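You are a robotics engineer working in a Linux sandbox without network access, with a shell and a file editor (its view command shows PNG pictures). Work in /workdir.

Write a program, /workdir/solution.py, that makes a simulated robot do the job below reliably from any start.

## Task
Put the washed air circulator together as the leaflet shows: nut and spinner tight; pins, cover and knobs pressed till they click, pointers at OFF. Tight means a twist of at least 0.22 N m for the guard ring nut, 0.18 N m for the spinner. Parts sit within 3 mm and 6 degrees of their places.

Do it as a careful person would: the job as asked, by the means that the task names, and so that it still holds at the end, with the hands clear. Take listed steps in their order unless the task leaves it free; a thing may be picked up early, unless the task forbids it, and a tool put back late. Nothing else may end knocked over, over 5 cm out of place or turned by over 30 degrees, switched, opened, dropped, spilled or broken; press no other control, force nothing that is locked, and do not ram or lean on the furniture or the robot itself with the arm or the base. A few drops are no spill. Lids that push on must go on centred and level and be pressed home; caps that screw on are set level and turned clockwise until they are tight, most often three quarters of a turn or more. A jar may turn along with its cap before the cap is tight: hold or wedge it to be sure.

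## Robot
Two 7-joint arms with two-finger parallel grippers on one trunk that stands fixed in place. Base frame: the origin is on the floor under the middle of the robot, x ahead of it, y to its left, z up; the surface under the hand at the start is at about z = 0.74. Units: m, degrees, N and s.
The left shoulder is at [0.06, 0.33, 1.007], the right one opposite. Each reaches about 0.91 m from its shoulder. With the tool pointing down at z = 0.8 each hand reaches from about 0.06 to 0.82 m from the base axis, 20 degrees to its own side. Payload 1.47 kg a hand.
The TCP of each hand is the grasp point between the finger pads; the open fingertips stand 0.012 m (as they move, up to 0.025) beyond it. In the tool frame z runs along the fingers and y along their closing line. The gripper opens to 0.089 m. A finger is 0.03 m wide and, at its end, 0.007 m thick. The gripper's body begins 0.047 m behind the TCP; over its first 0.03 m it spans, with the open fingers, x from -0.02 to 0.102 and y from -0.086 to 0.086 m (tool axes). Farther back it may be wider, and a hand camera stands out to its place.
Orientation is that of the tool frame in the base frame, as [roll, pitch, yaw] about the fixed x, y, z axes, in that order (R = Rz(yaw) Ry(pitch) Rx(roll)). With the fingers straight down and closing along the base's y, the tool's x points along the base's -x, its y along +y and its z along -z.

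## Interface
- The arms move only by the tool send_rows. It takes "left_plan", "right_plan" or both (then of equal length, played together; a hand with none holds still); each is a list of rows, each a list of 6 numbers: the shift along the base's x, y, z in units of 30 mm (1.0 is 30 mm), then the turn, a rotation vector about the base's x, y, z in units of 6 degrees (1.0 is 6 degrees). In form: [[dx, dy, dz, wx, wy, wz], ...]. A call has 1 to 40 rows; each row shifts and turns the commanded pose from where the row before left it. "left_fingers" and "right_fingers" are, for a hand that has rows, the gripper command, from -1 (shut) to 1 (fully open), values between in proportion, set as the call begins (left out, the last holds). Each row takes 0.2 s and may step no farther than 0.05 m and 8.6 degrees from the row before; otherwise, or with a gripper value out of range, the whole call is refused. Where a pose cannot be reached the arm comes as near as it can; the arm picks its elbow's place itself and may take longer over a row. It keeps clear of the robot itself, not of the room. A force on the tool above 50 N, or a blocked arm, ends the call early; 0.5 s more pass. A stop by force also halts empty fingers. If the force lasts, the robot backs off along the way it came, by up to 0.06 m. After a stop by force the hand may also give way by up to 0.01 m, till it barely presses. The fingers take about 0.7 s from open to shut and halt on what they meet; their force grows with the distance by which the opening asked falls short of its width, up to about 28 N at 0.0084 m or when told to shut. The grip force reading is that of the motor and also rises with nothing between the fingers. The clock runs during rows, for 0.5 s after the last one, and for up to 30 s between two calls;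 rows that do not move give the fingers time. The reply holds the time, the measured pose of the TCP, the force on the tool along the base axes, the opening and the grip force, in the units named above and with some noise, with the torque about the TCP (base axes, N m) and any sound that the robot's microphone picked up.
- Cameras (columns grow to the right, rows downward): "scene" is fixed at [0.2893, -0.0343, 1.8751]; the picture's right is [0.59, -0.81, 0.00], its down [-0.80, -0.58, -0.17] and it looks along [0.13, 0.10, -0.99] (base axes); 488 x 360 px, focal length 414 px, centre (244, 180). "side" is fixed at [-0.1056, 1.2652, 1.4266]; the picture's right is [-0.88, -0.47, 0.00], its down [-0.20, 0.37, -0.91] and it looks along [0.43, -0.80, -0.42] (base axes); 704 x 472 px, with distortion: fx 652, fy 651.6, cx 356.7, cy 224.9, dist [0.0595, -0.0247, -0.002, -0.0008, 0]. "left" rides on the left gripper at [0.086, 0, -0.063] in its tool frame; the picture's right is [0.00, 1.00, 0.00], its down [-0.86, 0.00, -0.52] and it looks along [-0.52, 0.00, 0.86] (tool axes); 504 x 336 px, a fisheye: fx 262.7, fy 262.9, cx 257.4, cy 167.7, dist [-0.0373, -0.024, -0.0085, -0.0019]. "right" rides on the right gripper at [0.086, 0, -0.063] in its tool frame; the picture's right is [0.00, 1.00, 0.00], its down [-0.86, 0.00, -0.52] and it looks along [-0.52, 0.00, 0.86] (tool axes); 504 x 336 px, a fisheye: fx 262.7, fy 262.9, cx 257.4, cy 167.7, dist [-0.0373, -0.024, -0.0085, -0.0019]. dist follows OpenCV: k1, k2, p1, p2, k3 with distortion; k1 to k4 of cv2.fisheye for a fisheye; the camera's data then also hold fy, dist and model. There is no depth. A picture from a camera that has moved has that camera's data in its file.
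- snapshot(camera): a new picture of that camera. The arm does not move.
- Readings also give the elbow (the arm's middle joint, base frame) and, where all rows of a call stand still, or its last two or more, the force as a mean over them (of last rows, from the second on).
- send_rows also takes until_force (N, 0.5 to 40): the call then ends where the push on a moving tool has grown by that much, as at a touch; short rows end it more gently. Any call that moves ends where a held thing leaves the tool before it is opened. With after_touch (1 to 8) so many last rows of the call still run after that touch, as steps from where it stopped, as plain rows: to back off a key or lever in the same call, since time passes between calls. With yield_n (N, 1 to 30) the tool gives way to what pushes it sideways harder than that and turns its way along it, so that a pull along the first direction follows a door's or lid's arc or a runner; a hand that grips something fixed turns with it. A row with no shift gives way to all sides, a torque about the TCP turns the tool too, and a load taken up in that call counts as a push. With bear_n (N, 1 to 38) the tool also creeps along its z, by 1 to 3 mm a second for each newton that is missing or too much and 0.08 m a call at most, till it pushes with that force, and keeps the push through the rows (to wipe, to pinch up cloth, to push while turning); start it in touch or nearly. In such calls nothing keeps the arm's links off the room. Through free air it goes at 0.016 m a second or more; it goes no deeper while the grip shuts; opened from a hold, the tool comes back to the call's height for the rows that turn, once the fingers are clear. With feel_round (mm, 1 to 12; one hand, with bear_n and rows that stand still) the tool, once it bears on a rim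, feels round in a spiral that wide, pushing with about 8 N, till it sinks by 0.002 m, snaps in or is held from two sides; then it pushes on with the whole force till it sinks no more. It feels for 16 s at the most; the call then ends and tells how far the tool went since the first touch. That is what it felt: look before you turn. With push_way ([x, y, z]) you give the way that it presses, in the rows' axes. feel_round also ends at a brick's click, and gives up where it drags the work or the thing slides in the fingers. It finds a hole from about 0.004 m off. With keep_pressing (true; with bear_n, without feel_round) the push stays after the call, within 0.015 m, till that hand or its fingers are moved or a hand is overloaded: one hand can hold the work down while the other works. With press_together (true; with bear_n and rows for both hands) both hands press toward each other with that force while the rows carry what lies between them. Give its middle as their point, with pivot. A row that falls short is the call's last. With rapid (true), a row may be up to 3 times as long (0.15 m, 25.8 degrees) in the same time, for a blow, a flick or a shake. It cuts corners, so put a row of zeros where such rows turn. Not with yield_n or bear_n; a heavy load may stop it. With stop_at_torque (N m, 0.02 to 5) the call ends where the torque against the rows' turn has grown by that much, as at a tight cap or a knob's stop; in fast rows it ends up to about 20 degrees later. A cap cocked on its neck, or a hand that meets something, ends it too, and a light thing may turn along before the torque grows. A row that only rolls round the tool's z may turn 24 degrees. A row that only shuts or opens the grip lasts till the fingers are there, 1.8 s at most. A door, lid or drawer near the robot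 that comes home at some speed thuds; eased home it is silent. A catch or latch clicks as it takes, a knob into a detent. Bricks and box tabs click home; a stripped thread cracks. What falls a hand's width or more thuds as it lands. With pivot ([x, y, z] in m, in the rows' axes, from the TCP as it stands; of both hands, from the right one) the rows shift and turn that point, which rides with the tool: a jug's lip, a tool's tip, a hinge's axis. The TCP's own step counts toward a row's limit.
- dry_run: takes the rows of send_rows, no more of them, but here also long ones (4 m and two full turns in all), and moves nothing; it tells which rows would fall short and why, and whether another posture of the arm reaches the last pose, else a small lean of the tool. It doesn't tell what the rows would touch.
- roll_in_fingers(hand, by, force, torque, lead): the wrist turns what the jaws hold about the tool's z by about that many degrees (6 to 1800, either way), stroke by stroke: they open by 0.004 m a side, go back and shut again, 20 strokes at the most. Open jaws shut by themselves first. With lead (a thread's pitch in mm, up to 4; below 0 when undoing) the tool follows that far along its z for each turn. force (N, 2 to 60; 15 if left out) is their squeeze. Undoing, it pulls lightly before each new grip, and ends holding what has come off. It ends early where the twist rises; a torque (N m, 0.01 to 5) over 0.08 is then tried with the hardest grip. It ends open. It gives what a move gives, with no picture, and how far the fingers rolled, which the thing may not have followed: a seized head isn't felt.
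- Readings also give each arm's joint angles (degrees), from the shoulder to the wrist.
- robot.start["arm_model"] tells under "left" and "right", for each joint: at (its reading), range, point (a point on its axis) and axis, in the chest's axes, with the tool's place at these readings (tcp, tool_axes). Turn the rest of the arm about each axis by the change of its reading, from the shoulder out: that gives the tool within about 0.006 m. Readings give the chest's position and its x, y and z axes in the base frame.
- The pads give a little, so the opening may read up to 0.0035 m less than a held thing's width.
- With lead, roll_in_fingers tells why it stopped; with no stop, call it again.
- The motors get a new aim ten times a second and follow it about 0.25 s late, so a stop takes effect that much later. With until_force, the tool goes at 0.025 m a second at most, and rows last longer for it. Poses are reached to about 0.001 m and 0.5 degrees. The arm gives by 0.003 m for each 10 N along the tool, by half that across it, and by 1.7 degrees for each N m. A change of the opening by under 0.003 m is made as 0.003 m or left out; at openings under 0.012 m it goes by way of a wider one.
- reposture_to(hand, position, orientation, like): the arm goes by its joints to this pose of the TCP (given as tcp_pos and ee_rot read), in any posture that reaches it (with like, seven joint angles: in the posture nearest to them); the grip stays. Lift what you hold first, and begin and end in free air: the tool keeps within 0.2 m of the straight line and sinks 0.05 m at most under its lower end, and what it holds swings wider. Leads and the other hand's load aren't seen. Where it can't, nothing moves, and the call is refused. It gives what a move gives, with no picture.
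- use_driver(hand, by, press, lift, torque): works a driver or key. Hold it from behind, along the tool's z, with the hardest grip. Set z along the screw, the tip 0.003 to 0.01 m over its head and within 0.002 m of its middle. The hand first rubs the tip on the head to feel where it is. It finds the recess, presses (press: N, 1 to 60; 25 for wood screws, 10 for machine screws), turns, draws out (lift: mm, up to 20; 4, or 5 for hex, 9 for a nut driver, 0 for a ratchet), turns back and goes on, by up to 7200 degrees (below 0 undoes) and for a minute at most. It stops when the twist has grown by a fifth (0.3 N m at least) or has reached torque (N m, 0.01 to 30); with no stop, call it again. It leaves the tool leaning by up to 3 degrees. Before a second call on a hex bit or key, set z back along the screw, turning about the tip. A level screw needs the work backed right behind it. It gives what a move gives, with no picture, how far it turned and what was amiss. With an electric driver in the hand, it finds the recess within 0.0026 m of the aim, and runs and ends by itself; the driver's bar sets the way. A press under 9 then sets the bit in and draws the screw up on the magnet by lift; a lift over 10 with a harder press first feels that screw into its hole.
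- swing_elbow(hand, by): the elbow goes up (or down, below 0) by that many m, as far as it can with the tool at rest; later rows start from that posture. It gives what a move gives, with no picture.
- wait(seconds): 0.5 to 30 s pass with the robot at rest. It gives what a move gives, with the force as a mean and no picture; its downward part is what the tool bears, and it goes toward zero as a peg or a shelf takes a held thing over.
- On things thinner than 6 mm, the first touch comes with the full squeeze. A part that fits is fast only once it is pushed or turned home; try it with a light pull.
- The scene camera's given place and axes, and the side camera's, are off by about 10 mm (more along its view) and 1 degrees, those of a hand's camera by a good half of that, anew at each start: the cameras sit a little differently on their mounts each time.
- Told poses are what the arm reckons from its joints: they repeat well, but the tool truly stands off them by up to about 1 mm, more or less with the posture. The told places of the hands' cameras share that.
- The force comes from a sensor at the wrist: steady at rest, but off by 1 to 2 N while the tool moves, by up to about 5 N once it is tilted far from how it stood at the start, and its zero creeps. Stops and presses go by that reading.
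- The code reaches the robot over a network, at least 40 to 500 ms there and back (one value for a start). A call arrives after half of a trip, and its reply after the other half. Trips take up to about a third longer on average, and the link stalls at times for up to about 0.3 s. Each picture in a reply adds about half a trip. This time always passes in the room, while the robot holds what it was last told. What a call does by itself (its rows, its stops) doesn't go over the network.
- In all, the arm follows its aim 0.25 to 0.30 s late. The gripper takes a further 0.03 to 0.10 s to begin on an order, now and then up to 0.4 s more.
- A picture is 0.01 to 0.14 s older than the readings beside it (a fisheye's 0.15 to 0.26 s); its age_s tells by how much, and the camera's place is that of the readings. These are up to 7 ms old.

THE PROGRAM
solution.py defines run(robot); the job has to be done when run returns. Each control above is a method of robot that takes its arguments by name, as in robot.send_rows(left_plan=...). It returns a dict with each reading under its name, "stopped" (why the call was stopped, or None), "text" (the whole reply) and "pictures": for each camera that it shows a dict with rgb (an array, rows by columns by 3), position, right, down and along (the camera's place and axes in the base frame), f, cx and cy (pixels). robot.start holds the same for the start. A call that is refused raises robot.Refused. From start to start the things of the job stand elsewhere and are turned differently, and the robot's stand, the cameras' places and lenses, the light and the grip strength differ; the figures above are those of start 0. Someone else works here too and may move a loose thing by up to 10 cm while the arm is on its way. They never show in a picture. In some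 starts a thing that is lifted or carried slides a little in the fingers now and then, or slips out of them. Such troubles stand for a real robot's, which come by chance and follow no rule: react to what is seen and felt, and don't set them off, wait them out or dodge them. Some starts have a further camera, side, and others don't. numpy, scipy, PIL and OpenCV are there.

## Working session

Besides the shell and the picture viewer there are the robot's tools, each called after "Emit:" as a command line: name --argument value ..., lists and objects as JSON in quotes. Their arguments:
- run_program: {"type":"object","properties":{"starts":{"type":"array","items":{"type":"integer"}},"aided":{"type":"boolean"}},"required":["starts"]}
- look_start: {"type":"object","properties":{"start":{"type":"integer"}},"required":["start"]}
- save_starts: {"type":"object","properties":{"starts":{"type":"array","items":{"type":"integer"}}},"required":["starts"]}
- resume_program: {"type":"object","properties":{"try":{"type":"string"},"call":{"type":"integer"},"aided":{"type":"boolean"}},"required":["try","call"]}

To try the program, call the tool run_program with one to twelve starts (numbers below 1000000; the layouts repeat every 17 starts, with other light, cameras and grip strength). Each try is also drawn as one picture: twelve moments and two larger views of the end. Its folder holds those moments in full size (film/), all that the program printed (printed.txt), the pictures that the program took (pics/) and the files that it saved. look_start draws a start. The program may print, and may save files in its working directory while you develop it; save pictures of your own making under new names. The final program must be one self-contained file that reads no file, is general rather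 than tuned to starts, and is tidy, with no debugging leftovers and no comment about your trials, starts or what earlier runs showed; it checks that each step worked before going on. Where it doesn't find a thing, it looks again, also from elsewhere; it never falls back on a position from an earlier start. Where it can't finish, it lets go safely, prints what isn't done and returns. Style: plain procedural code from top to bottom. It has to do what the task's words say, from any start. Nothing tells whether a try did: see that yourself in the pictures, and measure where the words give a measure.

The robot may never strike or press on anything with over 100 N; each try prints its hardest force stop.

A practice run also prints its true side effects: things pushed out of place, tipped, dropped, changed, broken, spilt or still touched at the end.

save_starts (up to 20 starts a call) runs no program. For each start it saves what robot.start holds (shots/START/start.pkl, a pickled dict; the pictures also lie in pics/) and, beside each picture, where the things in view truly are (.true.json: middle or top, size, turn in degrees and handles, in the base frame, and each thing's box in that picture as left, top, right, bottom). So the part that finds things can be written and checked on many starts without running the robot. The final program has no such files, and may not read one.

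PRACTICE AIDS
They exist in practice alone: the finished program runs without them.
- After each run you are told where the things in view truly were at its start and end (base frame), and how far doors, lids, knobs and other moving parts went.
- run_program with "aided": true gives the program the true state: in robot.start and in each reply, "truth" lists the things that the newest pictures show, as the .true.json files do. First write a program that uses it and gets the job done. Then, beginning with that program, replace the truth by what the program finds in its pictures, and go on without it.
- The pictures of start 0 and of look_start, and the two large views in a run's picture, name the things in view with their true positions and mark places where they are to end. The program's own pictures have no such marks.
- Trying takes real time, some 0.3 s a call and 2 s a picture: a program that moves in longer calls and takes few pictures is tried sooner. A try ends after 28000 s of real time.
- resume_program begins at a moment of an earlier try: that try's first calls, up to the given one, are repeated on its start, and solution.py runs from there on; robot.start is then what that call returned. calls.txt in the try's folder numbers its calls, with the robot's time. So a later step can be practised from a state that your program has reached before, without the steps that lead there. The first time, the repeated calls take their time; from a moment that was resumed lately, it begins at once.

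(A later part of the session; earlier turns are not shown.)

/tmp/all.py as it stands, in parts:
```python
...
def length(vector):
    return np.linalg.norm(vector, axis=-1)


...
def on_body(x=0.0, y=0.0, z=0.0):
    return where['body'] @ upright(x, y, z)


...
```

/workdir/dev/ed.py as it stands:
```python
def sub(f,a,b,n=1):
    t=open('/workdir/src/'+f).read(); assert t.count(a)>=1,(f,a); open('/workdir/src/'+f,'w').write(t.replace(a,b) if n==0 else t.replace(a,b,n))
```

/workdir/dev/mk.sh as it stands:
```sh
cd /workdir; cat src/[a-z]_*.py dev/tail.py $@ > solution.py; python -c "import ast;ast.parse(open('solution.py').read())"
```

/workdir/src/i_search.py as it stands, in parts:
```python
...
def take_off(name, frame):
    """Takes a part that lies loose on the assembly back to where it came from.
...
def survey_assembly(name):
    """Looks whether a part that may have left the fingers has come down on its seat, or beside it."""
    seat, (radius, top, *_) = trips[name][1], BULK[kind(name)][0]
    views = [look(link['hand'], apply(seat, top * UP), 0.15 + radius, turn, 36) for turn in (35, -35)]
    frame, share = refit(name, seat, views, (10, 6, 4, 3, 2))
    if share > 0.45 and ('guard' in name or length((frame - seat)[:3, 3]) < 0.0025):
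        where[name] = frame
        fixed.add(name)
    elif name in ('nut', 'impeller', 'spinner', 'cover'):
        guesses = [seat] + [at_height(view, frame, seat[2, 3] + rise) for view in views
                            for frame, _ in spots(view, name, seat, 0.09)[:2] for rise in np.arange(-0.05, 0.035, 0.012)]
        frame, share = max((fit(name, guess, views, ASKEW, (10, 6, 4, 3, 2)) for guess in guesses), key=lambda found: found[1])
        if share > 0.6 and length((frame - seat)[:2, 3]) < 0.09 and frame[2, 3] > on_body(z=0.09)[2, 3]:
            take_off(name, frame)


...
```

```bash
cd /workdir; cat src/i_handle.py
```

```text
# ---------------------------------------------------------------- choosing how to take a part

# A part's width in the jaws, their gap on the way down, and how high over its foot their tips end.
GRIPS = {'knob': (0.0268, 0.040, 0.005), 'nut': (0.049, 0.062, 0.002), 'spinner': (0.029, 0.042, 0.004),
         'impeller': (0.038, 0.050, 0.0165), 'cover': (0.042, 0.055, 0.0085), 'pin': (0.014, 0.022, 0.017),
         'rear guard': (0.0075, 0.022, 0.032), 'front guard': (0.0412, 0.056, 0.044)}
DICE = np.random.default_rng(0)


def tips_at(point, side, lean, width, offset):
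    """The tool frame with the lowest edge of the fingertips at the point's height, and their `offset` along x over it."""
    frame = tool_frame([0, 0, 0, side, lean])
    tips = apply(frame, [(x, 0, fingertip(width)) for x in (offset, -0.015, 0.015)])
    return upright(*(point - np.r_[tips[0, :2], tips[1:, 2].min()])) @ frame


def upright_grips(shape):
    """Tool frames, in a standing part's frame, that take it from above."""
    width, _, low = GRIPS[shape]
    if shape == 'rear guard':
        return np.array([tips_at(0.086 * toward(at) + low * UP, at + turn, 0, width, 0)
                         for at in (135, 120, 150, 105, 225, 240, 210, 255) for turn in (-90, 90)])
    ways = [(low, lean, max(-lean / 2000, -0.012)) for lean in (0, 8, 16, 24, 32, 40)]
    if shape == 'pin':
        ways = [(low - 0.001, lean, min(-0.012, -lean / 3200)) for lean in range(0, 41, 8)]
        ways += [(low - lean / 2200, lean, 0.011) for lean in (0, 8, 16)]
    return np.array([tips_at(height * UP, side, lean, width, offset) for side in range(0, 360, 15) for height, lean, offset in ways])


def crowding(frames, width, gap, skip, step=0.005):
    """How closely the hand comes to things as it shuts in each tool frame; from 1 on it is too close."""
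    points = np.vstack([hand_points(gap, step), finger_points(width, step)])
    return np.maximum(0.005 - clearance(apply(frames, points), skip, True).min(-1), 0) / 0.005


def burden(*costs):
    return sum(np.where(cost > 1, 5 * cost, cost ** 2) for cost in costs)


def whim(count=None):
    """Chance costs that grow with the setbacks, so that a grip that failed is not tried over and over."""
    return DICE.uniform(-0.15, 0.15, count) * min(link['setbacks'], 3)


def choose(name, grips, seats, hands=HANDS):
    """The cost, hand, grip and seat that are easiest both where the part lies and where it goes."""
    best, (width, gap, _) = (40, None, None, None), GRIPS[kind(name)]
    crowded = crowding(where[name] @ grips, width, gap, [name])
    leans = abs(tool_pose(where[name] @ grips)[:, 4])
    for hand in hands:
        costs = burden(strain(hand, where[name] @ grips), crowded) + leans / 60 + whim(len(grips))
        for number in np.argsort(costs, kind='stable'):
            if costs[number] >= best[0]:
                break
            ends = costs[number] + burden(strain(hand, seats @ grips[number]))
            hopeful = np.argsort(ends, kind='stable')[:8]
            if ends[hopeful[0]] < best[0]:
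                totals = ends[hopeful] + burden(crowding(seats[hopeful] @ grips[number], width, gap, [name]))
                if totals.min() < best[0]:
                    best = totals.min(), hand, grips[number], seats[hopeful[totals.argmin()]]
    return best


def all_round(seat):
    return np.array([seat @ upright(yaw=yaw) for yaw in range(0, 360, 15)])


# ---------------------------------------------------------------- working by touch

STIFFNESS = 2500


def settle(hand, frame):
    """Brings the tool to a frame in free air and takes the force there as its zero."""
    aim[hand], link['idle'] = tool(hand), reading(hand, 'wrist_force')
    if glide(hand, frame, step=0.01, turn=4, rest=2, until_force=6) or length(push(hand)) > 4:
        raise Setback(f'the {hand} hand met something')
    link['idle'] = reading(hand, 'wrist_force')


def push(hand):
    return reading(hand, 'wrist_force') - link['idle']


def bear_down(hand, goal, limit=3.5, step=0.002, steer=0.6):
    """Steps the tool down to a frame, giving way sideways, until it bears with the limit or something clicks.

    While it is free, each step takes out the share `steer` of its sideways error. Returns how far above the frame it is.
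    """
    for _ in range(60):
        off, force = (tool(hand) - goal)[:3, 3], push(hand)
        if off[2] < 0.0004 or force[2] > limit or link['clicked']:
            break
        touching = length(force) > 1.5
        sideways = force[:2] / STIFFNESS if touching else -steer * off[:2]
        down = min(step, (limit + 2.5 - force[2]) / STIFFNESS if touching else off[2])
        if follow(hand, [upright(*sideways, -down) @ aim[hand]] * 2):
            raise Setback(f'the {hand} hand was stopped: {link["reply"]["stopped"]}')
    return (tool(hand) - goal)[2, 3]


def sweep(hand, frame, step=0.02):
    """Moves the tool straight to a frame through free air."""
    if glide(hand, frame, step) and link['reply']['stopped']:
        raise Setback(f'the {hand} hand was stopped: {link["reply"]["stopped"]}')


def lift(hand, height):
    sweep(hand, raised(aim[hand], height), 0.006)


def load(hand):
    """The frame of the part in the hand."""
    return tool(hand) @ held[hand][1]


def holds(hand):
    return hand in held and reading(hand, 'opening') > 0.35 * GRIPS[kind(held[hand][0])][0]


def regard(hand, resting=False):
    """Looks how the part sits in the fingers: where it rests it can only have been shifted, later it can slide down."""
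    name, frame, view = held[hand][0], load(hand), snap(hand)
    about = frame @ upright(yaw=heading((inverse(frame) @ tool(hand))[:3, 1]) - 90)
    about[:3, 3] = apply(tool(hand), 0.02 * UP)
    play = (0.004, 0.002, 0, 0, 0, 0) if resting else (0, 0.0015, 0.01, 0, 0, 0)
    if resting and not stands(frame):
        play = (0, 0.002, 0.004, 0.2, 0, 0)
    if 'guard' in name:
        play = (0.004, 0.002, 0.004, 0.03, 0.03, 0.05)
    guesses = [raised(frame, -slide) @ upright(yaw=yaw) for slide in ([0] if resting else [0, 0.004, 0.008])
               for yaw in ([0, 5, -5, 10, -10] if name == 'front guard' else [0])]
    frame, share = max((fit(kind(name).replace('knob', 'pointer'), guess, [view], play, (7, 4, 3, 2), about) for guess in guesses),
                       key=lambda found: found[1])
    if not holds(hand):
        raise Setback(f'the {kind(name)} has left the fingers')
    sight = (frame - eye(view))[:3, 3]
    slid = (load(hand) - frame)[2, 3] * length(sight[:2]) / length(sight) > 0.0005
    if share > 0.25 and (resting or slid or 'guard' in name):
        held[hand] = name, inverse(tool(hand)) @ frame


def grasp(hand, name, frame, width, slack=0.003, step=0.004):
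    """Lets the open fingers down round a part, to a tool frame, and shuts them."""
    settle(hand, raised(frame, 0.022))
    if bear_down(hand, frame, 3, step) > slack:
        raise Setback(f'the fingers met something beside the {kind(name)}')
    if abs(fingers(hand, 0) - width) > 0.003:
        raise Setback(f'the fingers did not close on the {kind(name)}')
    held[hand] = name, inverse(tool(hand)) @ where[name]


def confirm(name, view):
    """Checks in a close view that a loose part is still where it was seen, and notes its exact place."""
    frame, share = refit(name, where[name], [view], (10, 6, 4, 3, 2))
    if kind(name) == 'knob':
        frame, share = read_pointer(frame if share > 0.45 else where[name], view)
    if share < 0.28 or length((frame - where[name])[:3, 3]) > 0.008:
        raise Setback(f'the {kind(name)} is not where it was')
    where[name] = frame


def pick(hand, name, grip):
    width, gap, _ = GRIPS[kind(name)]
    call_on(hand)
    fingers(hand, gap)
    travel(hand, raised(where[name] @ grip, 0.045))
    confirm(name, snap(hand))
    grasp(hand, name, where[name] @ grip, width)
    regard(hand, resting=True)
    lift(hand, 0.03)


def caught(hand):
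    """Whether the held part, eased off what it rests on, is stopped both ways sideways, as in a hole."""
    middle, places = raised(tool(hand), 0.001), []
    for way in (-1, 1, 0):
        follow(hand, [middle @ upright(y=0.002 * way)] * 3)
        places.append(tool(hand)[:3, 3])
    return length(places[0] - places[1]) < 0.002


# Where to try, one after the other, till a part finds its hole.
PROBES = [upright(*radius * toward(angle)) for radius, count in ((0, 1), (0.0012, 6), (0.0024, 12))
          for angle in np.arange(count) * 360 / count + radius * 25000]


def probe(hand, seat, limit):
    """Eases the held part off what it rests on, moves it over a seat and lets it down. Returns how far it sank."""
    goal, level = raised(seat, -0.002) @ inverse(held[hand][1]), tool(hand)[2, 3]
    for frame in (aim[hand], goal):
        if glide(hand, raised(frame, level + 0.001 - frame[2, 3]), rest=1):
            raise Setback(f'the {hand} hand was stopped: {link["reply"]["stopped"]}')
    bear_down(hand, goal, limit, 0.0025)
    return level - tool(hand)[2, 3]


def insert(hand, seat, depth, slack=0.002):
    """Lets the held part down onto a seat that it enters by `depth`, trying round about if it catches."""
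    name = held[hand][0]
    travel(hand, raised(seat, depth + 0.012) @ inverse(held[hand][1]))
    regard(hand)
    settle(hand, raised(seat, depth + 0.003) @ inverse(held[hand][1]))
    for number, shift in enumerate(PROBES):
        dropped = probe(hand, shift @ seat, 3.5) > 0.7 * depth and number > 0
        if (load(hand) - seat)[2, 3] > slack and (number == 0 or 'guard' in name):
            regard(hand)
        proud = (load(hand) - seat)[2, 3]
        if proud <= slack:
            return
        if proud < 0.009 and 'guard' not in name and (dropped or (number % 6 == 0 and caught(hand))):
            bear_down(hand, raised(tool(hand), -0.003))
            held[hand] = name, inverse(tool(hand)) @ raised(load(hand), (seat - load(hand))[2, 3])
            return
    raise Setback(f'the {kind(name)} did not go into its place')


def let_go(hand, place=None):
    """Takes the load off the part, notes its place, opens the fingers a little and draws them up."""
    name = held[hand][0]
    follow(hand, [upright(*(tool(hand) - aim[hand])[:3, 3]) @ aim[hand]] * 2)
    where[name] = load(hand) if place is None else place
    del held[hand]
    fingers(hand, reading(hand, 'opening') + 0.008)
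    lift(hand, 0.03)


def push_home(hand, spot):
    """Pushes ever harder with the spot of the tool that touches, keeping it in place and then rocking it, until something clicks."""
    place = apply(tool(hand), spot)
    for shift in PROBES[:1] * 12 + PROBES[1:7] * 2:
        back = apply(shift, place) - apply(tool(hand), spot) + push(hand) / STIFFNESS
        down = np.clip((29 - push(hand)[2]) / STIFFNESS, -0.003, 0.003)
        if follow(hand, [upright(*back[:2], -down) @ aim[hand]] * 2) or link['clicked']:
            return
    follow(hand, [aim[hand]] * 15, bear_n=38, push_way=[0, 0, -1])


def press(name):
    """Looks that a part sits on its place and presses straight down on it with the shut fingertips until it clicks."""
    top = BULK[kind(name)][0][1] * UP
    ways = [(0, 0), (0, 0.011), (0, -0.011)] + [(lean, -0.0145) for lean in (8, 16, 24, 32, 40)]
    options = np.array([tips_at(apply(where[name], top), side, lean, 0, offset) for lean, offset in ways for side in range(0, 360, 15)])
    crowded = burden(crowding(options, 0, 0, [name])) + abs(tool_pose(options)[:, 4]) / 40
    costs = np.array([burden(strain(hand, options)) + crowded for hand in HANDS])
    hand, frame = HANDS[costs.min(1).argmin()], options[costs.min(0).argmin()]
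    call_on(hand)
    seen, share = fit(name, where[name], [look(hand, apply(where[name], top), 0.16, 0, 36)])
    if share < 0.3:
        forget(name)
        raise Setback(f'the {kind(name)} is not on its place')
    frame = upright(*(seen - where[name])[:3, 3]) @ frame
    fingers(hand, 0)
    travel(hand, raised(frame, 0.02))
    settle(hand, raised(frame, 0.008))
    start = aim[hand]
    if bear_down(hand, raised(frame, -0.01), steer=0) > 0.001 and not link['clicked']:
        push_home(hand, apply(inverse(frame), apply(seen, top)))
    glide(hand, raised(start, 0.015), step=0.008)
    if not link['clicked']:
        raise Setback(f'the {kind(name)} did not click')


def screwed(frame, point, pitch, first, last, step):
    """Tool frames that follow a thread clockwise about an upright axis through the point, from one angle to another."""
    angles = np.linspace(first, last, int(abs(last - first) / step) + 2)
    return [upright(*point, -angle) @ upright(*-point) @ raised(frame, -pitch * angle / 360) for angle in angles]


def wrench(hand, point, pitch, torque, idle):
    """Turns on in small steps and tells whether the twist has come to lie well over the torque."""
    twists = []
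    while len(twists) < 20 and (len(twists) < 3 or max(twists[-2:]) > 0.08):
        follow(hand, screwed(aim[hand], point, pitch, 0, 1.2, 2)[1:] * 2)
        twists.append(reading(hand, 'torque')[2] - idle)
        if twists[-1] > 1.85 * torque or sum(twist > 1.3 * torque for twist in twists) > 3:
            return True
    return False


def tighten(name, pitch, low, torque):
    """Turns a part down its six turns of thread, stroke by stroke and the last one slowly, until it is tight."""
    hand, (width, gap, _) = 'left', GRIPS[name]
    locate(hand)
    point = on_body(z=low)[:3, 3]
    for lean, swing in ((0, 264), (5, 140), (8, 120), (12, 100), (16, 90), (22, 80)):
        start = tips_at(point, bearing(hand, point) + swing / 2, lean, width, -0.0005 * lean)
        if strain(hand, np.array(screwed(start, point, pitch, 0, swing, 10))).max() < 0.95:
            break
    step = 8 if lean else 12
    fingers(hand, gap)
    travel(hand, raised(start, 0.03))
    settle(hand, raised(start, 0.02))
    if bear_down(hand, start, 4, 0.004) > 0.002:
        raise Setback(f'the fingers met something beside the {name}')
    while turns[name] < 3600:
        idle = reading(hand, 'torque')[2]
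        if abs(fingers(hand, 0) - width) > 0.003:
            if not turns[name]:
                forget(name)
            raise Setback(f'the fingers did not close on the {name}')
        quick = np.clip(2040 - turns[name], 0, swing)
        stroke = screwed(start, point, pitch, 0, quick, step)[1:] + screwed(start, point, pitch, quick, swing, 2.5)[1:]
        tight = follow(hand, stroke, stop_at_torque=0.12) and wrench(hand, point, pitch, torque, idle)
        fingers(hand, gap)
        done = (tool_pose(start)[3] - tool_pose(tool(hand))[3] + 20) % 360 - 20
        turns[name] += done
        if tight and turns[name] < 1500:
            raise Setback(f'the {name} binds before it is down')
        if tight:
            return lift(hand, 0.03)
        follow(hand, screwed(start, point, pitch, done, 0, step) + [start])
    del turns[name]
    raise Setback(f'the {name} does not get tight')
```

```bash
cd /workdir; cat src/j_pins.py src/j_turn.py src/k_job.py; cat dev/tail.py
```

```text
# ---------------------------------------------------------------- the pins

PINS = [name for name in PARTS if kind(name) == 'pin']


def sockets():
    return [frame for name, frame in where.items() if kind(name) == 'socket']


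def pin_hand(name):
    return 'left' if where[name][1, 3] > 0.15 else 'right'


def pin_from(name, views):
    """How a pin lies or stands where its head was seen, and the share of its edges that agree."""
    head = apply(where[name], HEAD)
    guesses = [lying(upright(*head[:2], floor(head), yaw)) for yaw in range(0, 360, 30)]
    guesses += [raised(frame, 0.003) for frame in sockets() if length((frame[:3, 3] - head)[:2]) < 0.02]
    fits = [max((refit(name, guess, views, (8, 5, 3, 2)) for guess in guesses), key=lambda found: found[1])]
    frame = fits[0][0]
    if not stands(frame) and clearance(apply(frame, np.outer([0, 0.004, 0.008], UP)), PINS).min() < 0.002:
        fits += [refit(name, lying(bed(frame), tilt), views, (8, 5, 3, 2)) for tilt in (8, 14, 20, 26)]
    return max(fits, key=lambda found: found[1])


def study_pins(name):
    """Looks closely at a pin, and at the sockets and other pins that lie near it."""
    hand = pin_hand(name)
    call_on(hand)
    point = apply(where[name], HEAD)
    views = [look(hand, point, 0.17, turn, lean) for turn, lean in ((55, 0), (-55, 0), (0, 30))]
    for socket in [thing for thing in where if kind(thing) == 'socket' and length(where[thing][:3, 3] - point) < 0.1]:
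        frame, share = fit('socket', where[socket], views, SLIDE, (5, 3, 2))
        if share > 0.5:
            where[socket] = frame
    for near in [pin for pin in PINS if pin in set(where) - fixed and length(apply(where[pin], HEAD) - point) < 0.07]:
        frame, share = pin_from(near, views)
        if share > 0.4:
            where[near] = frame
        elif near == name:
            del where[name]
            raise Setback('the pin is not where it was')


def bed(frame):
    """The upright frame on the floor under a lying pin's head, with the stem along its -x."""
    head = apply(frame, HEAD)
    return upright(*head[:2], floor(head), heading(frame[:3, 2]))


def slanted_grips():
    """Tool frames, in a lying pin's frame, that take its head from so far behind that it can be turned upright."""
    grips = [tips_at(np.array([0.002, 0, 0.0015]), 180, lean, 0.014, -0.015) for lean in (57, 62, 52)]
    return inverse(lying(np.eye(4))) @ np.array(grips)


# Ways to pinch a lying pin: across its head, end to end, and by the head's two faces above the stem. Each has the hand's turn
# from the pin's axis, the width, the two spots to be pressed, how far askew the hand may be, how far the fingertips may go
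# past the spots, and the cost of a poor hold.
PINCHES = [(turn + flip, width, np.array(spots), skew, depths, risk) for turn, width, spots, skew, depths, risk in (
    (0, 0.014, [(0, -0.007, 0.02), (0, 0.007, 0.02)], 25, (0.0015, 0.008), 0),
    (90, 0.027, [(0, 0, 0), (0, 0, 0.027)], 42, (0.0015, 0.008), 0),
    (90, 0.014, [(-0.006, 0, 0.013), (-0.006, 0, 0.027)], 25, (0.002, 0.003), 0.8)) for flip in (0, 180)]


def pin_grips(settings, hand, name, turn, width, spots):
    """Costs, tool frames and gaps of grips on a lying pin; in a narrow place only a corner of the pads gets round it.

    The settings are the hand's skew and lean, how far the spots lie in from the pads' tips and off their middle,
    and how far along the head it is taken.
    """
    pin, (skew, lean, deep, offset, along) = where[name], settings
    spots = apply(pin, spots + np.outer(along * (turn % 180 == 0), UP)[:, None])
    frames = tool_frame(np.c_[spots.mean(1), heading(pin[:3, 2]) + turn + skew, lean])
    corners = [(0, side * radius, z) for side in (-1, 1) for radius, z in ((0.003, 0.027 - width), (0.007, 0.013), (0.007, 0.027))]
    across = apply(inverse(frames) @ pin, corners)[..., 1]
    frames[:, :3, 3] = apply(frames, np.c_[-offset, (across.max(1) + across.min(1)) / 2, deep - fingertip(width)][:, None])[:, 0]
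    gaps, on_pad, shut = np.ptp(across, axis=1) + 0.004, apply(inverse(frames), spots), finger_points(width, 0.003)
    points = apply(frames, shut + np.sign(shut * [0, 1, 0]) * (gaps - width)[:, None, None] / 2)
    margins = [np.minimum(0.015 - abs(on_pad[..., 0]), fingertip(width) - on_pad[..., 2]).min(1),
               clearance(np.hstack([points, apply(frames, shut)]), fixed | {name}).min(1),
               3 * (points[..., 2].min(1) - bed(pin)[2, 3]),
               clearance(apply(frames, hand_points(width, 0.03)[len(finger_points(width, 0.03)):]), [name], True).min(1)]
    costs = (np.maximum(1 - np.array(margins) / 0.0045, 0) ** 2).sum(0) + 0.7 * np.clip(1 - margins[1] / 0.001, 0, 1)
    return costs + 0.3 * burden(strain(hand, frames)) + abs(skew) / 100 + abs(lean) / 300, frames, gaps


def any_grip(hand, name):
    """The tool frame, width, gap and depth that get round a lying pin best, and how far the fingers swivel it as they shut."""
    options = []
    for *pinch, skew, depths, risk in PINCHES[:6 if where[name][2, 2] > -0.05 else 4]:
        bounds = [(-skew, skew), (-30, 56), depths, (-0.0135, 0.0135), (-0.005, 0.005)]
        best = differential_evolution(lambda settings: pin_grips(settings, hand, name, *pinch)[0], bounds, maxiter=25, popsize=20,
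                                      seed=DICE, polish=False, updating='deferred', vectorized=True)
        costs, frames, gaps = pin_grips(best.x[:, None], hand, name, *pinch)
        options.append((costs[0] + risk + whim(), frames[0], pinch[1], gaps[0], best.x[2], best.x[0] * (pinch[0] % 180 == 0)))
    return min(options, key=lambda option: option[0])[1:]


def lay_out(name):
    """Takes a lying pin from wherever it is and lays it in the open, with its stem pointing away from the right arm."""
    hand = pin_hand(name)
    frame, width, gap, depth, swivel = any_grip(hand, name)
    grip, slanted = inverse(lying(bed(where[name]) @ upright(yaw=swivel))) @ frame, slanted_grips()[0]
    points = [apply(where['tray 1'], (x, y, 0.004)) for x in (-0.03, 0.02, 0.07) for y in (-0.07, 0, 0.07)]
    turns_off = np.array([0, 15, -15, 30, -30, 60, -60, 90, -90, 135, -135, 180])
    spots = np.array([lying(upright(*point, bearing('right', point) + 180 + turn)) for point in points for turn in turns_off])
    costs = 3 * burden(strain(hand, spots @ grip), crowding(spots @ grip, width, width + 0.02, [name]))
    costs += np.minimum(burden(strain('right', spots @ slanted), crowding(spots @ slanted, 0.014, 0.04, [name])), 5)
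    costs += np.tile(abs(turns_off), len(points)) / 36
    hopeful = np.argsort(costs)[:25]
    ways = [tool_frame(route(hand, tool_pose(frame), tool_pose(spot @ grip), 0.83)[1]) for spot in spots[hopeful]]
    spot = spots[hopeful[np.argmin(costs[hopeful] + [burden(strain(hand, way).max()) for way in ways])]]
    call_on(hand)
    fingers(hand, gap)
    travel(hand, raised(frame, 0.04))
    grasp(hand, name, frame, width, max(depth, 0.002), 0.002)
    if glide(hand, raised(aim[hand], 0.005), step=0.002, rest=2) or push(hand)[2] < -1.2:
        glide(hand, frame, step=0.002)
        let_go(hand)
        raise Setback('the pin does not come free')
    lift(hand, 0.025)
    travel(hand, raised(spot @ grip, 0.025))
    settle(hand, raised(spot @ grip, 0.012))
    bear_down(hand, raised(spot @ grip, 0.002), 2)
    let_go(hand, spot)


def line_up(hand):
    """Turns a hand that points away from its arm into the arm's plane, so that the wrist can bend through straight without rolling."""
    pose = tool_pose(raised(aim[hand], 0.03))
    roll, bend = reading(hand, 'joint angles')[4:6]
    if bend < 0 and abs(roll) > 15:
        travel(hand, tool_frame([*pose[:3], bearing(hand, pose), pose[4]]))


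def stand_up(name):
    """Stands a lying pin in the first free socket that is handy."""
    taken = [frame[:3, 3] for pin, frame in where.items() if pin in PINS and stands(frame)]
    empty = [all_round(raised(frame, 0.010)) for frame in sockets() if all(length(frame[:3, 3] - point) > 0.015 for point in taken)]
    for _ in range(3):
        cost, hand, grip, seat = min((choose(name, slanted_grips(), seats, ['right']) for seats in empty), key=lambda way: max(way[0], 2.5))
        if cost < 3.2 and where[name][2, 2] > -0.05:
            pick(hand, name, grip)
            line_up(hand)
            insert(hand, seat, 0.006, 0.0025)
            return let_go(hand, raised(seat, -0.007))
        lay_out(name)
        study_pins(name)
    raise Setback('the pin does not come to lie in the open')


def next_pin(name):
    """Gives the name to the handiest loose pin: one that stands, else the one with most room round it."""
    ring = 0.02 * toward(np.arange(0, 360, 30.0))
    best = max((pin for pin in PINS if pin in where and pin not in fixed),
               key=lambda pin: stands(where[pin]) + np.minimum(clearance(apply(where[pin], HEAD) + ring, [pin]), 0.01).mean())
    where[best], where[name] = where[name], where[best]


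# ---------------------------------------------------------------- an impeller that has fallen on its face

def upside_down(name):
    """Whether the blades, seen from above, sweep the wrong way round. Turns the impeller's frame to one of them."""
    hand, angles = half(where[name]), np.arange(0, 360, 3.0)
    call_on(hand)
    view = look(hand, apply(where[name], 0.013 * UP), 0.22, 0, 31)
    confirm(name, view)
    rings = apply(where[name], np.multiply.outer([0.04, 0.068], toward(angles)) + 0.013 * UP)
    inner, outer = shade(view, rings, CYAN) @ np.exp(5j * np.radians(angles))
    where[name] = where[name] @ upright(yaw=np.angle(inner, deg=True) / 5)
    return np.angle(outer / inner, deg=True) < -30


def pass_over(name, giver, grip):
    """Takes the hub with the pads' corners between the blades and holds it out for the other hand, which gets it by its top."""
    taker, (width, gap, _), way = other(giver), GRIPS[name], SIDE[giver]
    by_foot = np.array([tips_at(0.018 * UP, side, 45, width, -0.015) for side in range(-10, 350, 36)])
    frames = where[name] @ by_foot
    pick(giver, name, by_foot[np.argmin(burden(strain(giver, frames), crowding(frames, width, gap, [name])) + whim(len(frames)))])
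    travel(giver, tool_frame([0.55, 0.15 * way, 1.05, 60 * way, -60]))
    frames = all_round(load(giver) @ nudge([0, 0, 0.026, np.pi, 0, 0])) @ grip
    frame = frames[frames[:, 2, 0].argmax()]
    fingers(taker, gap)
    travel(taker, frame @ upright(z=-0.1))
    sweep(taker, frame @ upright(z=-0.03))
    glide(taker, frame, step=0.005, rest=2, until_force=3)
    taken = abs(fingers(taker, 0) - width) < 0.003
    empty = giver if taken else taker
    if taken:
        del held[giver]
        held[taker] = name, inverse(tool(taker)) @ frame @ inverse(grip)
    fingers(empty, gap)
    sweep(empty, aim[empty] @ upright(z=-0.04))
    sweep(taker, frame @ upright(z=-0.1))
    call_on(other(empty))
    if not taken:
        raise Setback('the impeller did not pass from hand to hand')


def fit_turned_over(name, seat, depth):
    giver, grips = half(where[name]), upright_grips(name)
    taker, frames = other(giver), where['body'] @ seat @ grips
    grip = grips[np.argmin(burden(strain(taker, frames), crowding(frames, *GRIPS[name][:2], [name])) + tool_pose(frames)[:, 4] / 60)]
    locate(taker)
    pass_over(name, giver, grip)
    where[name] = where['body'] @ seat
    travel(taker, raised(where[name], depth + 0.012) @ grip)
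    regard(taker, resting=True)
    insert(taker, where[name], depth)
    fixed.add(name)
    let_go(taker, where[name])


# ---------------------------------------------------------------- the steps of the leaflet

def bring(name, seats, depth, slack):
    """Takes a part from where it was last seen to one of its seats, given in the body's frame. Returns the hand and the seat."""
    _, hand, grip, seat = choose(name, upright_grips(kind(name)), where['body'] @ seats)
    if not hand:
        raise Setback(f'there is no way to take the {kind(name)}')
    seat = inverse(where['body']) @ seat
    locate(hand)
    pick(hand, name, grip)
    seat = where['body'] @ seat
    trips[name] = where[name], seat
    insert(hand, seat, depth, slack)
    return hand, seat


def install(name, seats, depth, slack=0.002):
    hand, seat = bring(name, seats, depth, slack)
    fixed.add(name)
    let_go(hand, seat)


def fit_knob(name):
    seat = upright(*STEMS[int(name[-1]) - 1], 0.028)[None]
    find(name)
    if name not in fixed:
        install(name, seat, 0.010)
    for _ in range(4):
        view = look(link['hand'], apply(where[name], 0.017 * UP), 0.16, 0, 40)
        frame, share = read_pointer(where[name], view)
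        askew = abs(heading((inverse(where['body']) @ frame)[:3, 0])) * (share >= 0.5)
        if link['clicked']:
            if askew < 6:
                return
        elif max(share, fit('knob', where[name], [view])[1]) < 0.35:
            forget(name)
            raise Setback('the knob is not on its stem')
        elif askew < 3:
            press(name)
        else:
            where[name] = frame
            install(name, seat, 0.010)
    raise Setback('the knob does not point at OFF')


def fit_rear_guard(name):
    find(name)
    if name not in fixed:
        install(name, upright(z=0.100)[None], 0.018)
    frame, share = fit(name, where[name], two_views(link['hand'], 0.12), FLAT)
    if share < 0.4:
        raise Setback('the rear guard is not seen on its place')
    where[name] = frame


def fit_nut(name):
    if name not in turns:
        find(name)
        install(name, all_round(upright(z=0.110)), 0.008)
        turns[name] = 0
    tighten(name, 0.0013, 0.109, 0.22)
    where[name] = on_body(z=0.103)


def fit_impeller(name):
    find(name)
    if name not in fixed:
        if link['setbacks'] and upside_down(name):
            return fit_turned_over(name, upright(z=0.124), 0.037)
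        install(name, all_round(upright(z=0.124)), 0.037)


def fit_spinner(name):
    if name not in turns:
        find(name)
        install(name, all_round(upright(z=0.157)), 0.004, 0.0015)
        turns[name] = 0
    tighten(name, 0.0012, 0.155, 0.18)
    where[name] = on_body(z=0.150)


def fit_front_guard(name):
    seat = inverse(where['body']) @ raised(where['rear guard'], 0.036)
    lugs = [(x, y, 0) for x, y in LUGS]
    find(name)
    if name not in fixed:
        install(name, seat[None], 0.005)
    for allowed in (0.0022, 0.0026, 0.003):
        frame, share = refit(name, where[name], two_views(link['hand'], 0.14), (8, 5, 3, 2))
        if share < 0.4:
            raise Setback('the front guard is not seen on its place')
        where[name] = frame
        if length(apply(frame, lugs) - apply(where['body'] @ seat, lugs)).max() < allowed:
            return
        install(name, seat[None], 0.005)
    raise Setback('the lugs of the guards do not meet')


def work_in(hand, name):
    """Works a pin that is in the front guard's lug on into the rear guard's, moving the loose front guard round about."""
    seat = raised(load(hand), (where['rear guard'] - load(hand))[2, 3] + 0.037)
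    for shift in PROBES:
        probe(hand, shift @ seat, 10)
        if (load(hand) - seat)[2, 3] < 0.002:
            bear_down(hand, raised(tool(hand), -0.01), 20, 0.003)
            fixed.add(name)
            return let_go(hand)
    raise Setback('the pin does not go into the rear guard')


def fit_pin(name):
    find(name)
    if name not in fixed:
        next_pin(name)
        study_pins(name)
        if not stands(where[name]):
            stand_up(name)
            study_pins(name)
        if not stands(where[name]):
            raise Setback('the pin does not stand in its socket')
        seat = inverse(where['body']) @ where['front guard'] @ upright(*LUGS[PINS.index(name)], 0.006)
        work_in(bring(name, all_round(seat), 0.003, 0.0015)[0], name)
    if not link['clicked']:
        press(name)


def fit_cover(name):
    find(name)
    if name not in fixed:
        install(name, all_round(inverse(where['body']) @ raised(where['front guard'], 0.048)), 0.006, 0.004)
    if not link['clicked']:
        press(name)


# ---------------------------------------------------------------- the job

def recover():
    """Frees the hand at work after a setback."""
    hand = link['hand']
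    if 'blocked' in str(link['reply'].pop('stopped', None)):
        reposture(hand, *free[hand])
    if wall_gaps(hand, reading(hand, 'joint angles')).min() < -0.01:
        note(link['robot'].swing_elbow(hand=hand, by=0.1))
    aim.update({either: tool(either) for either in HANDS})
    if holds(hand):
        return put_back(hand)
    if hand in held:
        lost = upright(*load(hand)[:2, 3], TABLE)
        name = held.pop(hand)[0]
        forget(name)
        where[name] = lost
    if room(hand, aim[hand]) < 0.02:
        fingers(hand, min(reading(hand, 'opening') + 0.006, WIDE))
        lift(hand, 0.03)


def set_down():
    """Lowers a part that is still held onto whatever lies below it, and lets go."""
    hand = link['hand']
    if holds(hand):
        glide(hand, raised(aim[hand], TABLE - load(hand)[2, 3]), step=0.005, until_force=4)
        let_go(hand)


def persist(step, *arguments, tries=12):
    """Does a step, and after a setback frees the hand and does it again. Tells whether it worked."""
    for attempt in range(tries):
        link['setbacks'] = attempt
        try:
            if attempt:
                recover()
            step(*arguments)
            return True
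        except (Setback, link['robot'].Refused) as trouble:
            print(f'Setback: {trouble}')
    return False


def run(robot):
    link.update(robot=robot, hand='left')
    note(robot.start)
    fixed.add('body')
    for hand in HANDS:
        aim[hand], mount[hand] = tool(hand), np.zeros(6)
    persist(leave_wall, tries=1)
    ready = persist(find_body, tries=1) and all(persist(calibrate, hand) and persist(take_stock, hand) for hand in HANDS)
    steps = {'knob 1': fit_knob, 'knob 2': fit_knob, 'rear guard': fit_rear_guard, 'nut': fit_nut, 'impeller': fit_impeller,
             'spinner': fit_spinner, 'front guard': fit_front_guard, **dict.fromkeys(PINS, fit_pin), 'cover': fit_cover}
    for name in list(steps):
        link['clicked'] = False
        if not (ready and persist(steps[name], name)):
            break
        del steps[name]
    if steps and ready:
        persist(recover, tries=2)
        persist(set_down, tries=1)
    for hand in HANDS if ready else ():
        persist(park, hand, tries=2)
    print('Not done: ' + ', '.join(steps) if steps else 'The air circulator is put together.')


# ======================= development log (not part of the program)
import pickle, functools, time, traceback
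DEV = dict(log=open('log.txt', 'w'), snaps=[], depth=0, truth=[], calls=0)
np.set_printoptions(precision=1, suppress=True, linewidth=200)
DEV_NAMES={'fan body':'body','rear guard':'rear guard','fan impeller':'impeller','front guard':'front guard','guard ring nut':'nut','spinner':'spinner','centre cover':'cover','locking pin':'pin','control knob':'knob','guard tray':'tray','blade tray':'tray'}
def dlog(*a):
    print('%6.1f'%link['reply'].get('time_s',0) if 'reply' in link else '', '#%d'%DEV['calls'], ' '*DEV['depth'], *a, file=DEV['log']); DEV['log'].flush()
def dtruth(k,F):
    out=[]; k={'pointer':'knob','rim':'rear guard'}.get(k,k)
    for t in DEV['truth']:
        if DEV_NAMES.get(t['name'])!=k: continue
        c=np.array(t['centre'],float); h={'body':.161,'rear guard':.041,'front guard':.054,'knob':.0165,'nut':.014,'spinner':.018,'cover':.018,'impeller':.026,'pin':.027,'tray':.02}[k]
        off={'body':0.025,'rear guard':-0.0043,'front guard':0.009,'impeller':-0.0033}.get(k,0)
        mine=apply(F,[-off,0,h/2]); out.append((length(mine-c),'err %s true %s yaw %s/%.0f tilt %s/%.0f'%((mine-c)*1000,t['centre'],t['yaw'],heading(F[:3,2]) if F[2,2]<0.7 else heading(F[:3,0])-90,t['tilt'],np.degrees(np.arccos(np.clip(F[2,2],-1,1))))))
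    return min(out)[1] if out else ''
def dpose(F):
    p=tool_pose(F); return '(%.4f %.4f %.4f s%.0f l%.0f)'%tuple(p)
class DevRobot:
    def __init__(s,r): s.r=r; s.start=r.start; s.Refused=r.Refused
    def __getattr__(s,n):
        def f(**kw):
            DEV['calls']+=1
            try: r=getattr(s.r,n)(**kw)
            except s.Refused as e:
                DEV['calls']-=1; dlog('REFUSED',n,np.array(kw.get('position',0))*1000,np.array(kw.get('like',0)).round(),'from',reading(kw.get('hand','right'),'joint angles').round(),str(e)[:300]); raise
            if n=='snapshot':
                p=dict(r['pictures'][kw['camera']]); DEV['truth']=r.get('truth') or []
                p.update(read={k:v for k,v in link['reply'].items() if k not in('pictures','text','truth')},truth=r.get('truth'),hand=kw['camera'],mount={h:m.copy() for h,m in mount.items()},where=dict(where),held=dict(held),call=DEV['calls'],fixed=set(fixed),bench=link.get('bench'),turns=dict(turns))
                p['rgb']=cv2.imencode('.jpg',p['rgb'],[cv2.IMWRITE_JPEG_QUALITY,97,cv2.IMWRITE_JPEG_SAMPLING_FACTOR,cv2.IMWRITE_JPEG_SAMPLING_FACTOR_444])[1]
                with open('snaps.pks','ab') as g: pickle.dump(p,g)
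                return r
            h=kw.get('hand') or ('left' if 'left_plan' in kw else 'right'); old=link['reply']; link['reply']=r
            ex={k:v for k,v in r.items() if k not in('stopped','text','time_s','chest position','chest axes','truth','pictures','stops so far') and not k.startswith(('left','right','stopped in'))}
            opts={k:v for k,v in kw.items() if not k.endswith('_plan') and k not in('hand','position','orientation','like')}
            dlog('.',n[:4],h[0],len(kw.get(h+'_plan',[])),opts or '',dpose(tool(h)),'F',r.get(h+'_mean force',r[h+'_wrist_force']),'Tz',r[h+'_torque'][2],'o',r[h+'_opening'],'q3 %.0f q7 %.0f q5 %.0f q6 %.0f'%tuple(r[h+'_joint angles'][i] for i in(2,6,4,5)),'ey %.3f'%r[h+'_elbow'][1],(r['stopped'] or '')[:150],ex or '')
            link['reply']=old
            return r
        return f
def dwrap(n,after=None):
    f=globals().get(n)
    if f is None: return
    @functools.wraps(f)
    def g(*a,**k):
        quiet=n in('fit','refit','choose')
        if not quiet: dlog('>',n,*[x for x in a if isinstance(x,(str,int,float))])
        DEV['depth']+=1
        try: r=f(*a,**k)
        except Exception as e: dlog('!',n,repr(e)); raise
        finally: DEV['depth']-=1
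        if after: after(r,*a,**k)
        return r
    globals()[n]=g
def dfit(r,name,frame,views,*a,**k):
    if not DEV.get('mute'): dlog('fit',name,'moved',(r[0]-frame)[:3,3]*1000,'share %.2f'%r[1],dtruth(kind(name),r[0]))
def dmute(n):
    f=globals()[n]
    def g(*a,**k):
        DEV['mute']=True
        try: return f(*a,**k)
        finally: DEV['mute']=False
    globals()[n]=g
dmute("survey_assembly"); dmute('sightings'); dmute('best_spot'); dmute('study_pins')
dwrap('study_pins',lambda r,n: [dlog('  ',p,dtruth('pin',where[p])) for p in PINS if p in where and p not in fixed])
dwrap('any_grip',lambda r,*a: dlog('  grip',dpose(r[0]),r[1:],'crowd',crowding(r[0],r[1],r[2],[a[1]],0.003),'strain',strain(a[0],r[0])))
dwrap('fit',dfit)
dwrap('choose',lambda r,*a,**k: dlog('choose',a[0],'cost %.2f'%r[0],*([r[1],dpose(where[a[0]]@r[2]),dpose(r[3]@r[2])] if r[1] else [])))
dwrap('survey',lambda r,*a,**k: dlog('  seen',*['%s(%.0f,%.0f)'%(n,*(1000*apply(inverse(where['body']),where[n][:3,3])[:2])) for n in PARTS if n in where and n not in fixed]))
dwrap('calibrate',lambda r,h: dlog('  mount',mount[h]*1000))
dwrap('regard',lambda r,h,**k: dlog('  in hand',held[h][1][:3,3]*1000,dtruth(kind(held[h][0]),load(h))))
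for n in [n for n in list(globals()) if n.startswith('fit_')]+'survey_assembly take_off pass_over upside_down pick insert bring work_in caught let_go press tighten install find recover put_back stand_up lay_out locate grasp examine'.split(): dwrap(n)
dev_run=run
def run(robot):
    try: dev_run(DevRobot(robot))
    except Exception as e:
        dlog(traceback.format_exc()); print(repr(e))
dev_take_off=take_off
def take_off(name,frame):
    dlog('take_off',name,(frame-trips[name][1])[:3,3]*1000,dtruth(name,frame)); DEV['mute']=False
    return dev_take_off(name,frame)
```

```bash
cd /workdir/dev; python - <<'E'
from ed import sub
sub('i_search.py', """        if share > 0.6 and length((frame - seat)[:2, 3]) < 0.09 and frame[2, 3] > on_body(z=0.09)[2, 3]:
            take_off(name, frame)""", """        on_top = length((frame - seat)[:2, 3]) < 0.09 and frame[2, 3] > on_body(z=0.09)[2, 3]
        if on_top and share > (0.68 if name == 'cover' else 0.6):
            take_off(name, frame)""")
E
cd /workdir; for f in src/*.py; do printf "%s: " $f; tail -c 6 $f | od -c | head -1; done; cat src/[a-z]_*.py > /tmp/final.py; python - <<'E'
import ast,re
s=open('/tmp/final.py').read()
t=ast.parse(s)
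lines=s.split('\n')
print(len(lines), max(map(len,lines)))
# blank lines before top-level defs / section comments
for i,l in enumerate(lines):
    if l.startswith(('def ','class ')) and not (lines[i-1]=='' and (lines[i-2]=='' or lines[i-2].startswith('# ---'))): print('spacing',i+1,l)
    if l.startswith('# ---') and not (lines[i-1]=='' and lines[i-2]=='' and lines[i-3]!=''): print('section',i+1,l)
    if l!=l.rstrip(): print('trail',i+1)
names=[n.name for n in t.body if isinstance(n,(ast.FunctionDef,ast.ClassDef))]
for n in t.body:
    if isinstance(n,ast.Assign):
        for x in ast.walk(n.targets[0]):
            if isinstance(x,ast.Name): names.append(x.id)
used={x.id for x in ast.walk(t) if isinstance(x,ast.Name) and isinstance(x.ctx,ast.Load)}
print('unused',[n for n in names if n not in used])
print('dups',[n for n in set(names) if names.count(n)>1])
import builtins
stored={x.id for x in ast.walk(t) if isinstance(x,ast.Name) and isinstance(x.ctx,ast.Store)}|{a.arg for x in ast.walk(t) if isinstance(x,ast.arguments) for a in x.args+x.kwonlyargs+[y for y in (x.vararg,x.kwarg) if y]}|{x.name for x in ast.walk(t) if isinstance(x,(ast.FunctionDef,ast.ClassDef))}
print('undefined',[u for u in used if u not in stored and not hasattr(builtins,u)])
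for f in t.body:
    if isinstance(f,ast.FunctionDef):
        st={x.id for x in ast.walk(f) if isinstance(x,ast.Name) and isinstance(x.ctx,ast.Store)}|{a.arg for a in f.args.args}
        ld={x.id for x in ast.walk(f) if isinstance(x,ast.Name) and isinstance(x.ctx,ast.Load)}
        u=[x for x in st-ld if x!='_']
        if u: print('unused local',f.name,u)
print(re.findall(r'.*(?:truth|open\(|pickle|print\().*',s))
E
```

```text
src/a_base.py: 0000000   m   e   )  \n  \n  \n
src/b_arm.py: 0000000   s   ]   )  \n  \n  \n
src/c_room.py: 0000000   B   L   E  \n  \n  \n
src/d_move.py: 0000000   a   n   d  \n  \n  \n
src/e_see.py: 0000000   )   )   )  \n  \n  \n
src/f_fit.py: 0000000   1   2   )  \n  \n  \n
src/g_find.py: 0000000   s   )   )  \n  \n  \n
src/h_survey.py: 0000000   r   t   ]  \n  \n  \n
src/i_handle.py: 0000000   g   h   t   '   )  \n
src/i_search.py: 0000000   n   '   )  \n  \n  \n
src/j_pins.py: 0000000   s   t   ]  \n  \n  \n
src/j_turn.py: 0000000   e   ]   )  \n  \n  \n
src/k_job.py: 0000000   e   r   .   '   )  \n
1659 145
section 1186 # ---------------------------------------------------------------- finding a part, also one that has fallen
unused []
dups []
undefined ['np', 'least_squares', 'cv2', 'Rotation', 'trouble', 'differential_evolution']
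["            print(f'Setback: {trouble}')", "    print('Not done: ' + ', '.join(steps) if steps else 'The air circulator is put together.')"]
```

```bash
cd /workdir; sh dev/mk.sh; cd dev; time python mock.py 4 2>&1 | tail -8
```

```text
   wall -0.0107 start right repo (0.388 -0.252 1.060 s-180 l0) [  43.  -30.  -23.  128.  -11.   81. -155.] ['<module>', 'run', 'persist', 'leave_wall']
   choose knob 1 6.4 right (0.455 -0.050 0.776 s147 l8) (0.515 0.135 0.800 s0 l8) strain 0.74 0.12
   room 0.0086 rear guard left (0.597 0.124 0.923 s-69 l29) [ 15.  13.   0. 115.  38.  40. -81.] [0.6  0.15 0.92] [ 13.  13.   0. 116.  33.  39. -75.] ['install', 'bring', 'pick', 'travel', 'swing_over']
   lay pin 1 right 0.014 (0.503 -0.191 0.771 s-34 l-0) -> (0.658 -0.118 0.771 s-71 l-0) cost 3.5 off 90
   lay pin 2 right 0.014 (0.512 -0.260 0.771 s-47 l0) -> (0.665 -0.139 0.771 s-71 l0) cost 3.5 off 90
   lay pin 3 right 0.014 (0.522 -0.384 0.768 s77 l-1) -> (0.548 -0.130 0.772 s22 l-1) cost 0.0 off 0
The air circulator is put together.
4 {'rows': 700, 'repo': 169} wall gap -0.0107 room (np.float64(0.0086), 'rear guard', 'left') 61s
real	1m1.762s
user	1m1.413s
sys	0m0.495s
```

```bash
cd /workdir; printf '\n\n' >> src/i_handle.py; cat src/[a-z]_*.py > solution.py; cp -r src dev/src_final1; python -c "import ast;ast.parse(open('solution.py').read())"; wc solution.py; grep -c DEV solution.py; ls runs | tail -3
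```

```text
 1660 10330 78781 solution.py
0
056_start194
057_start194
058_start194
```

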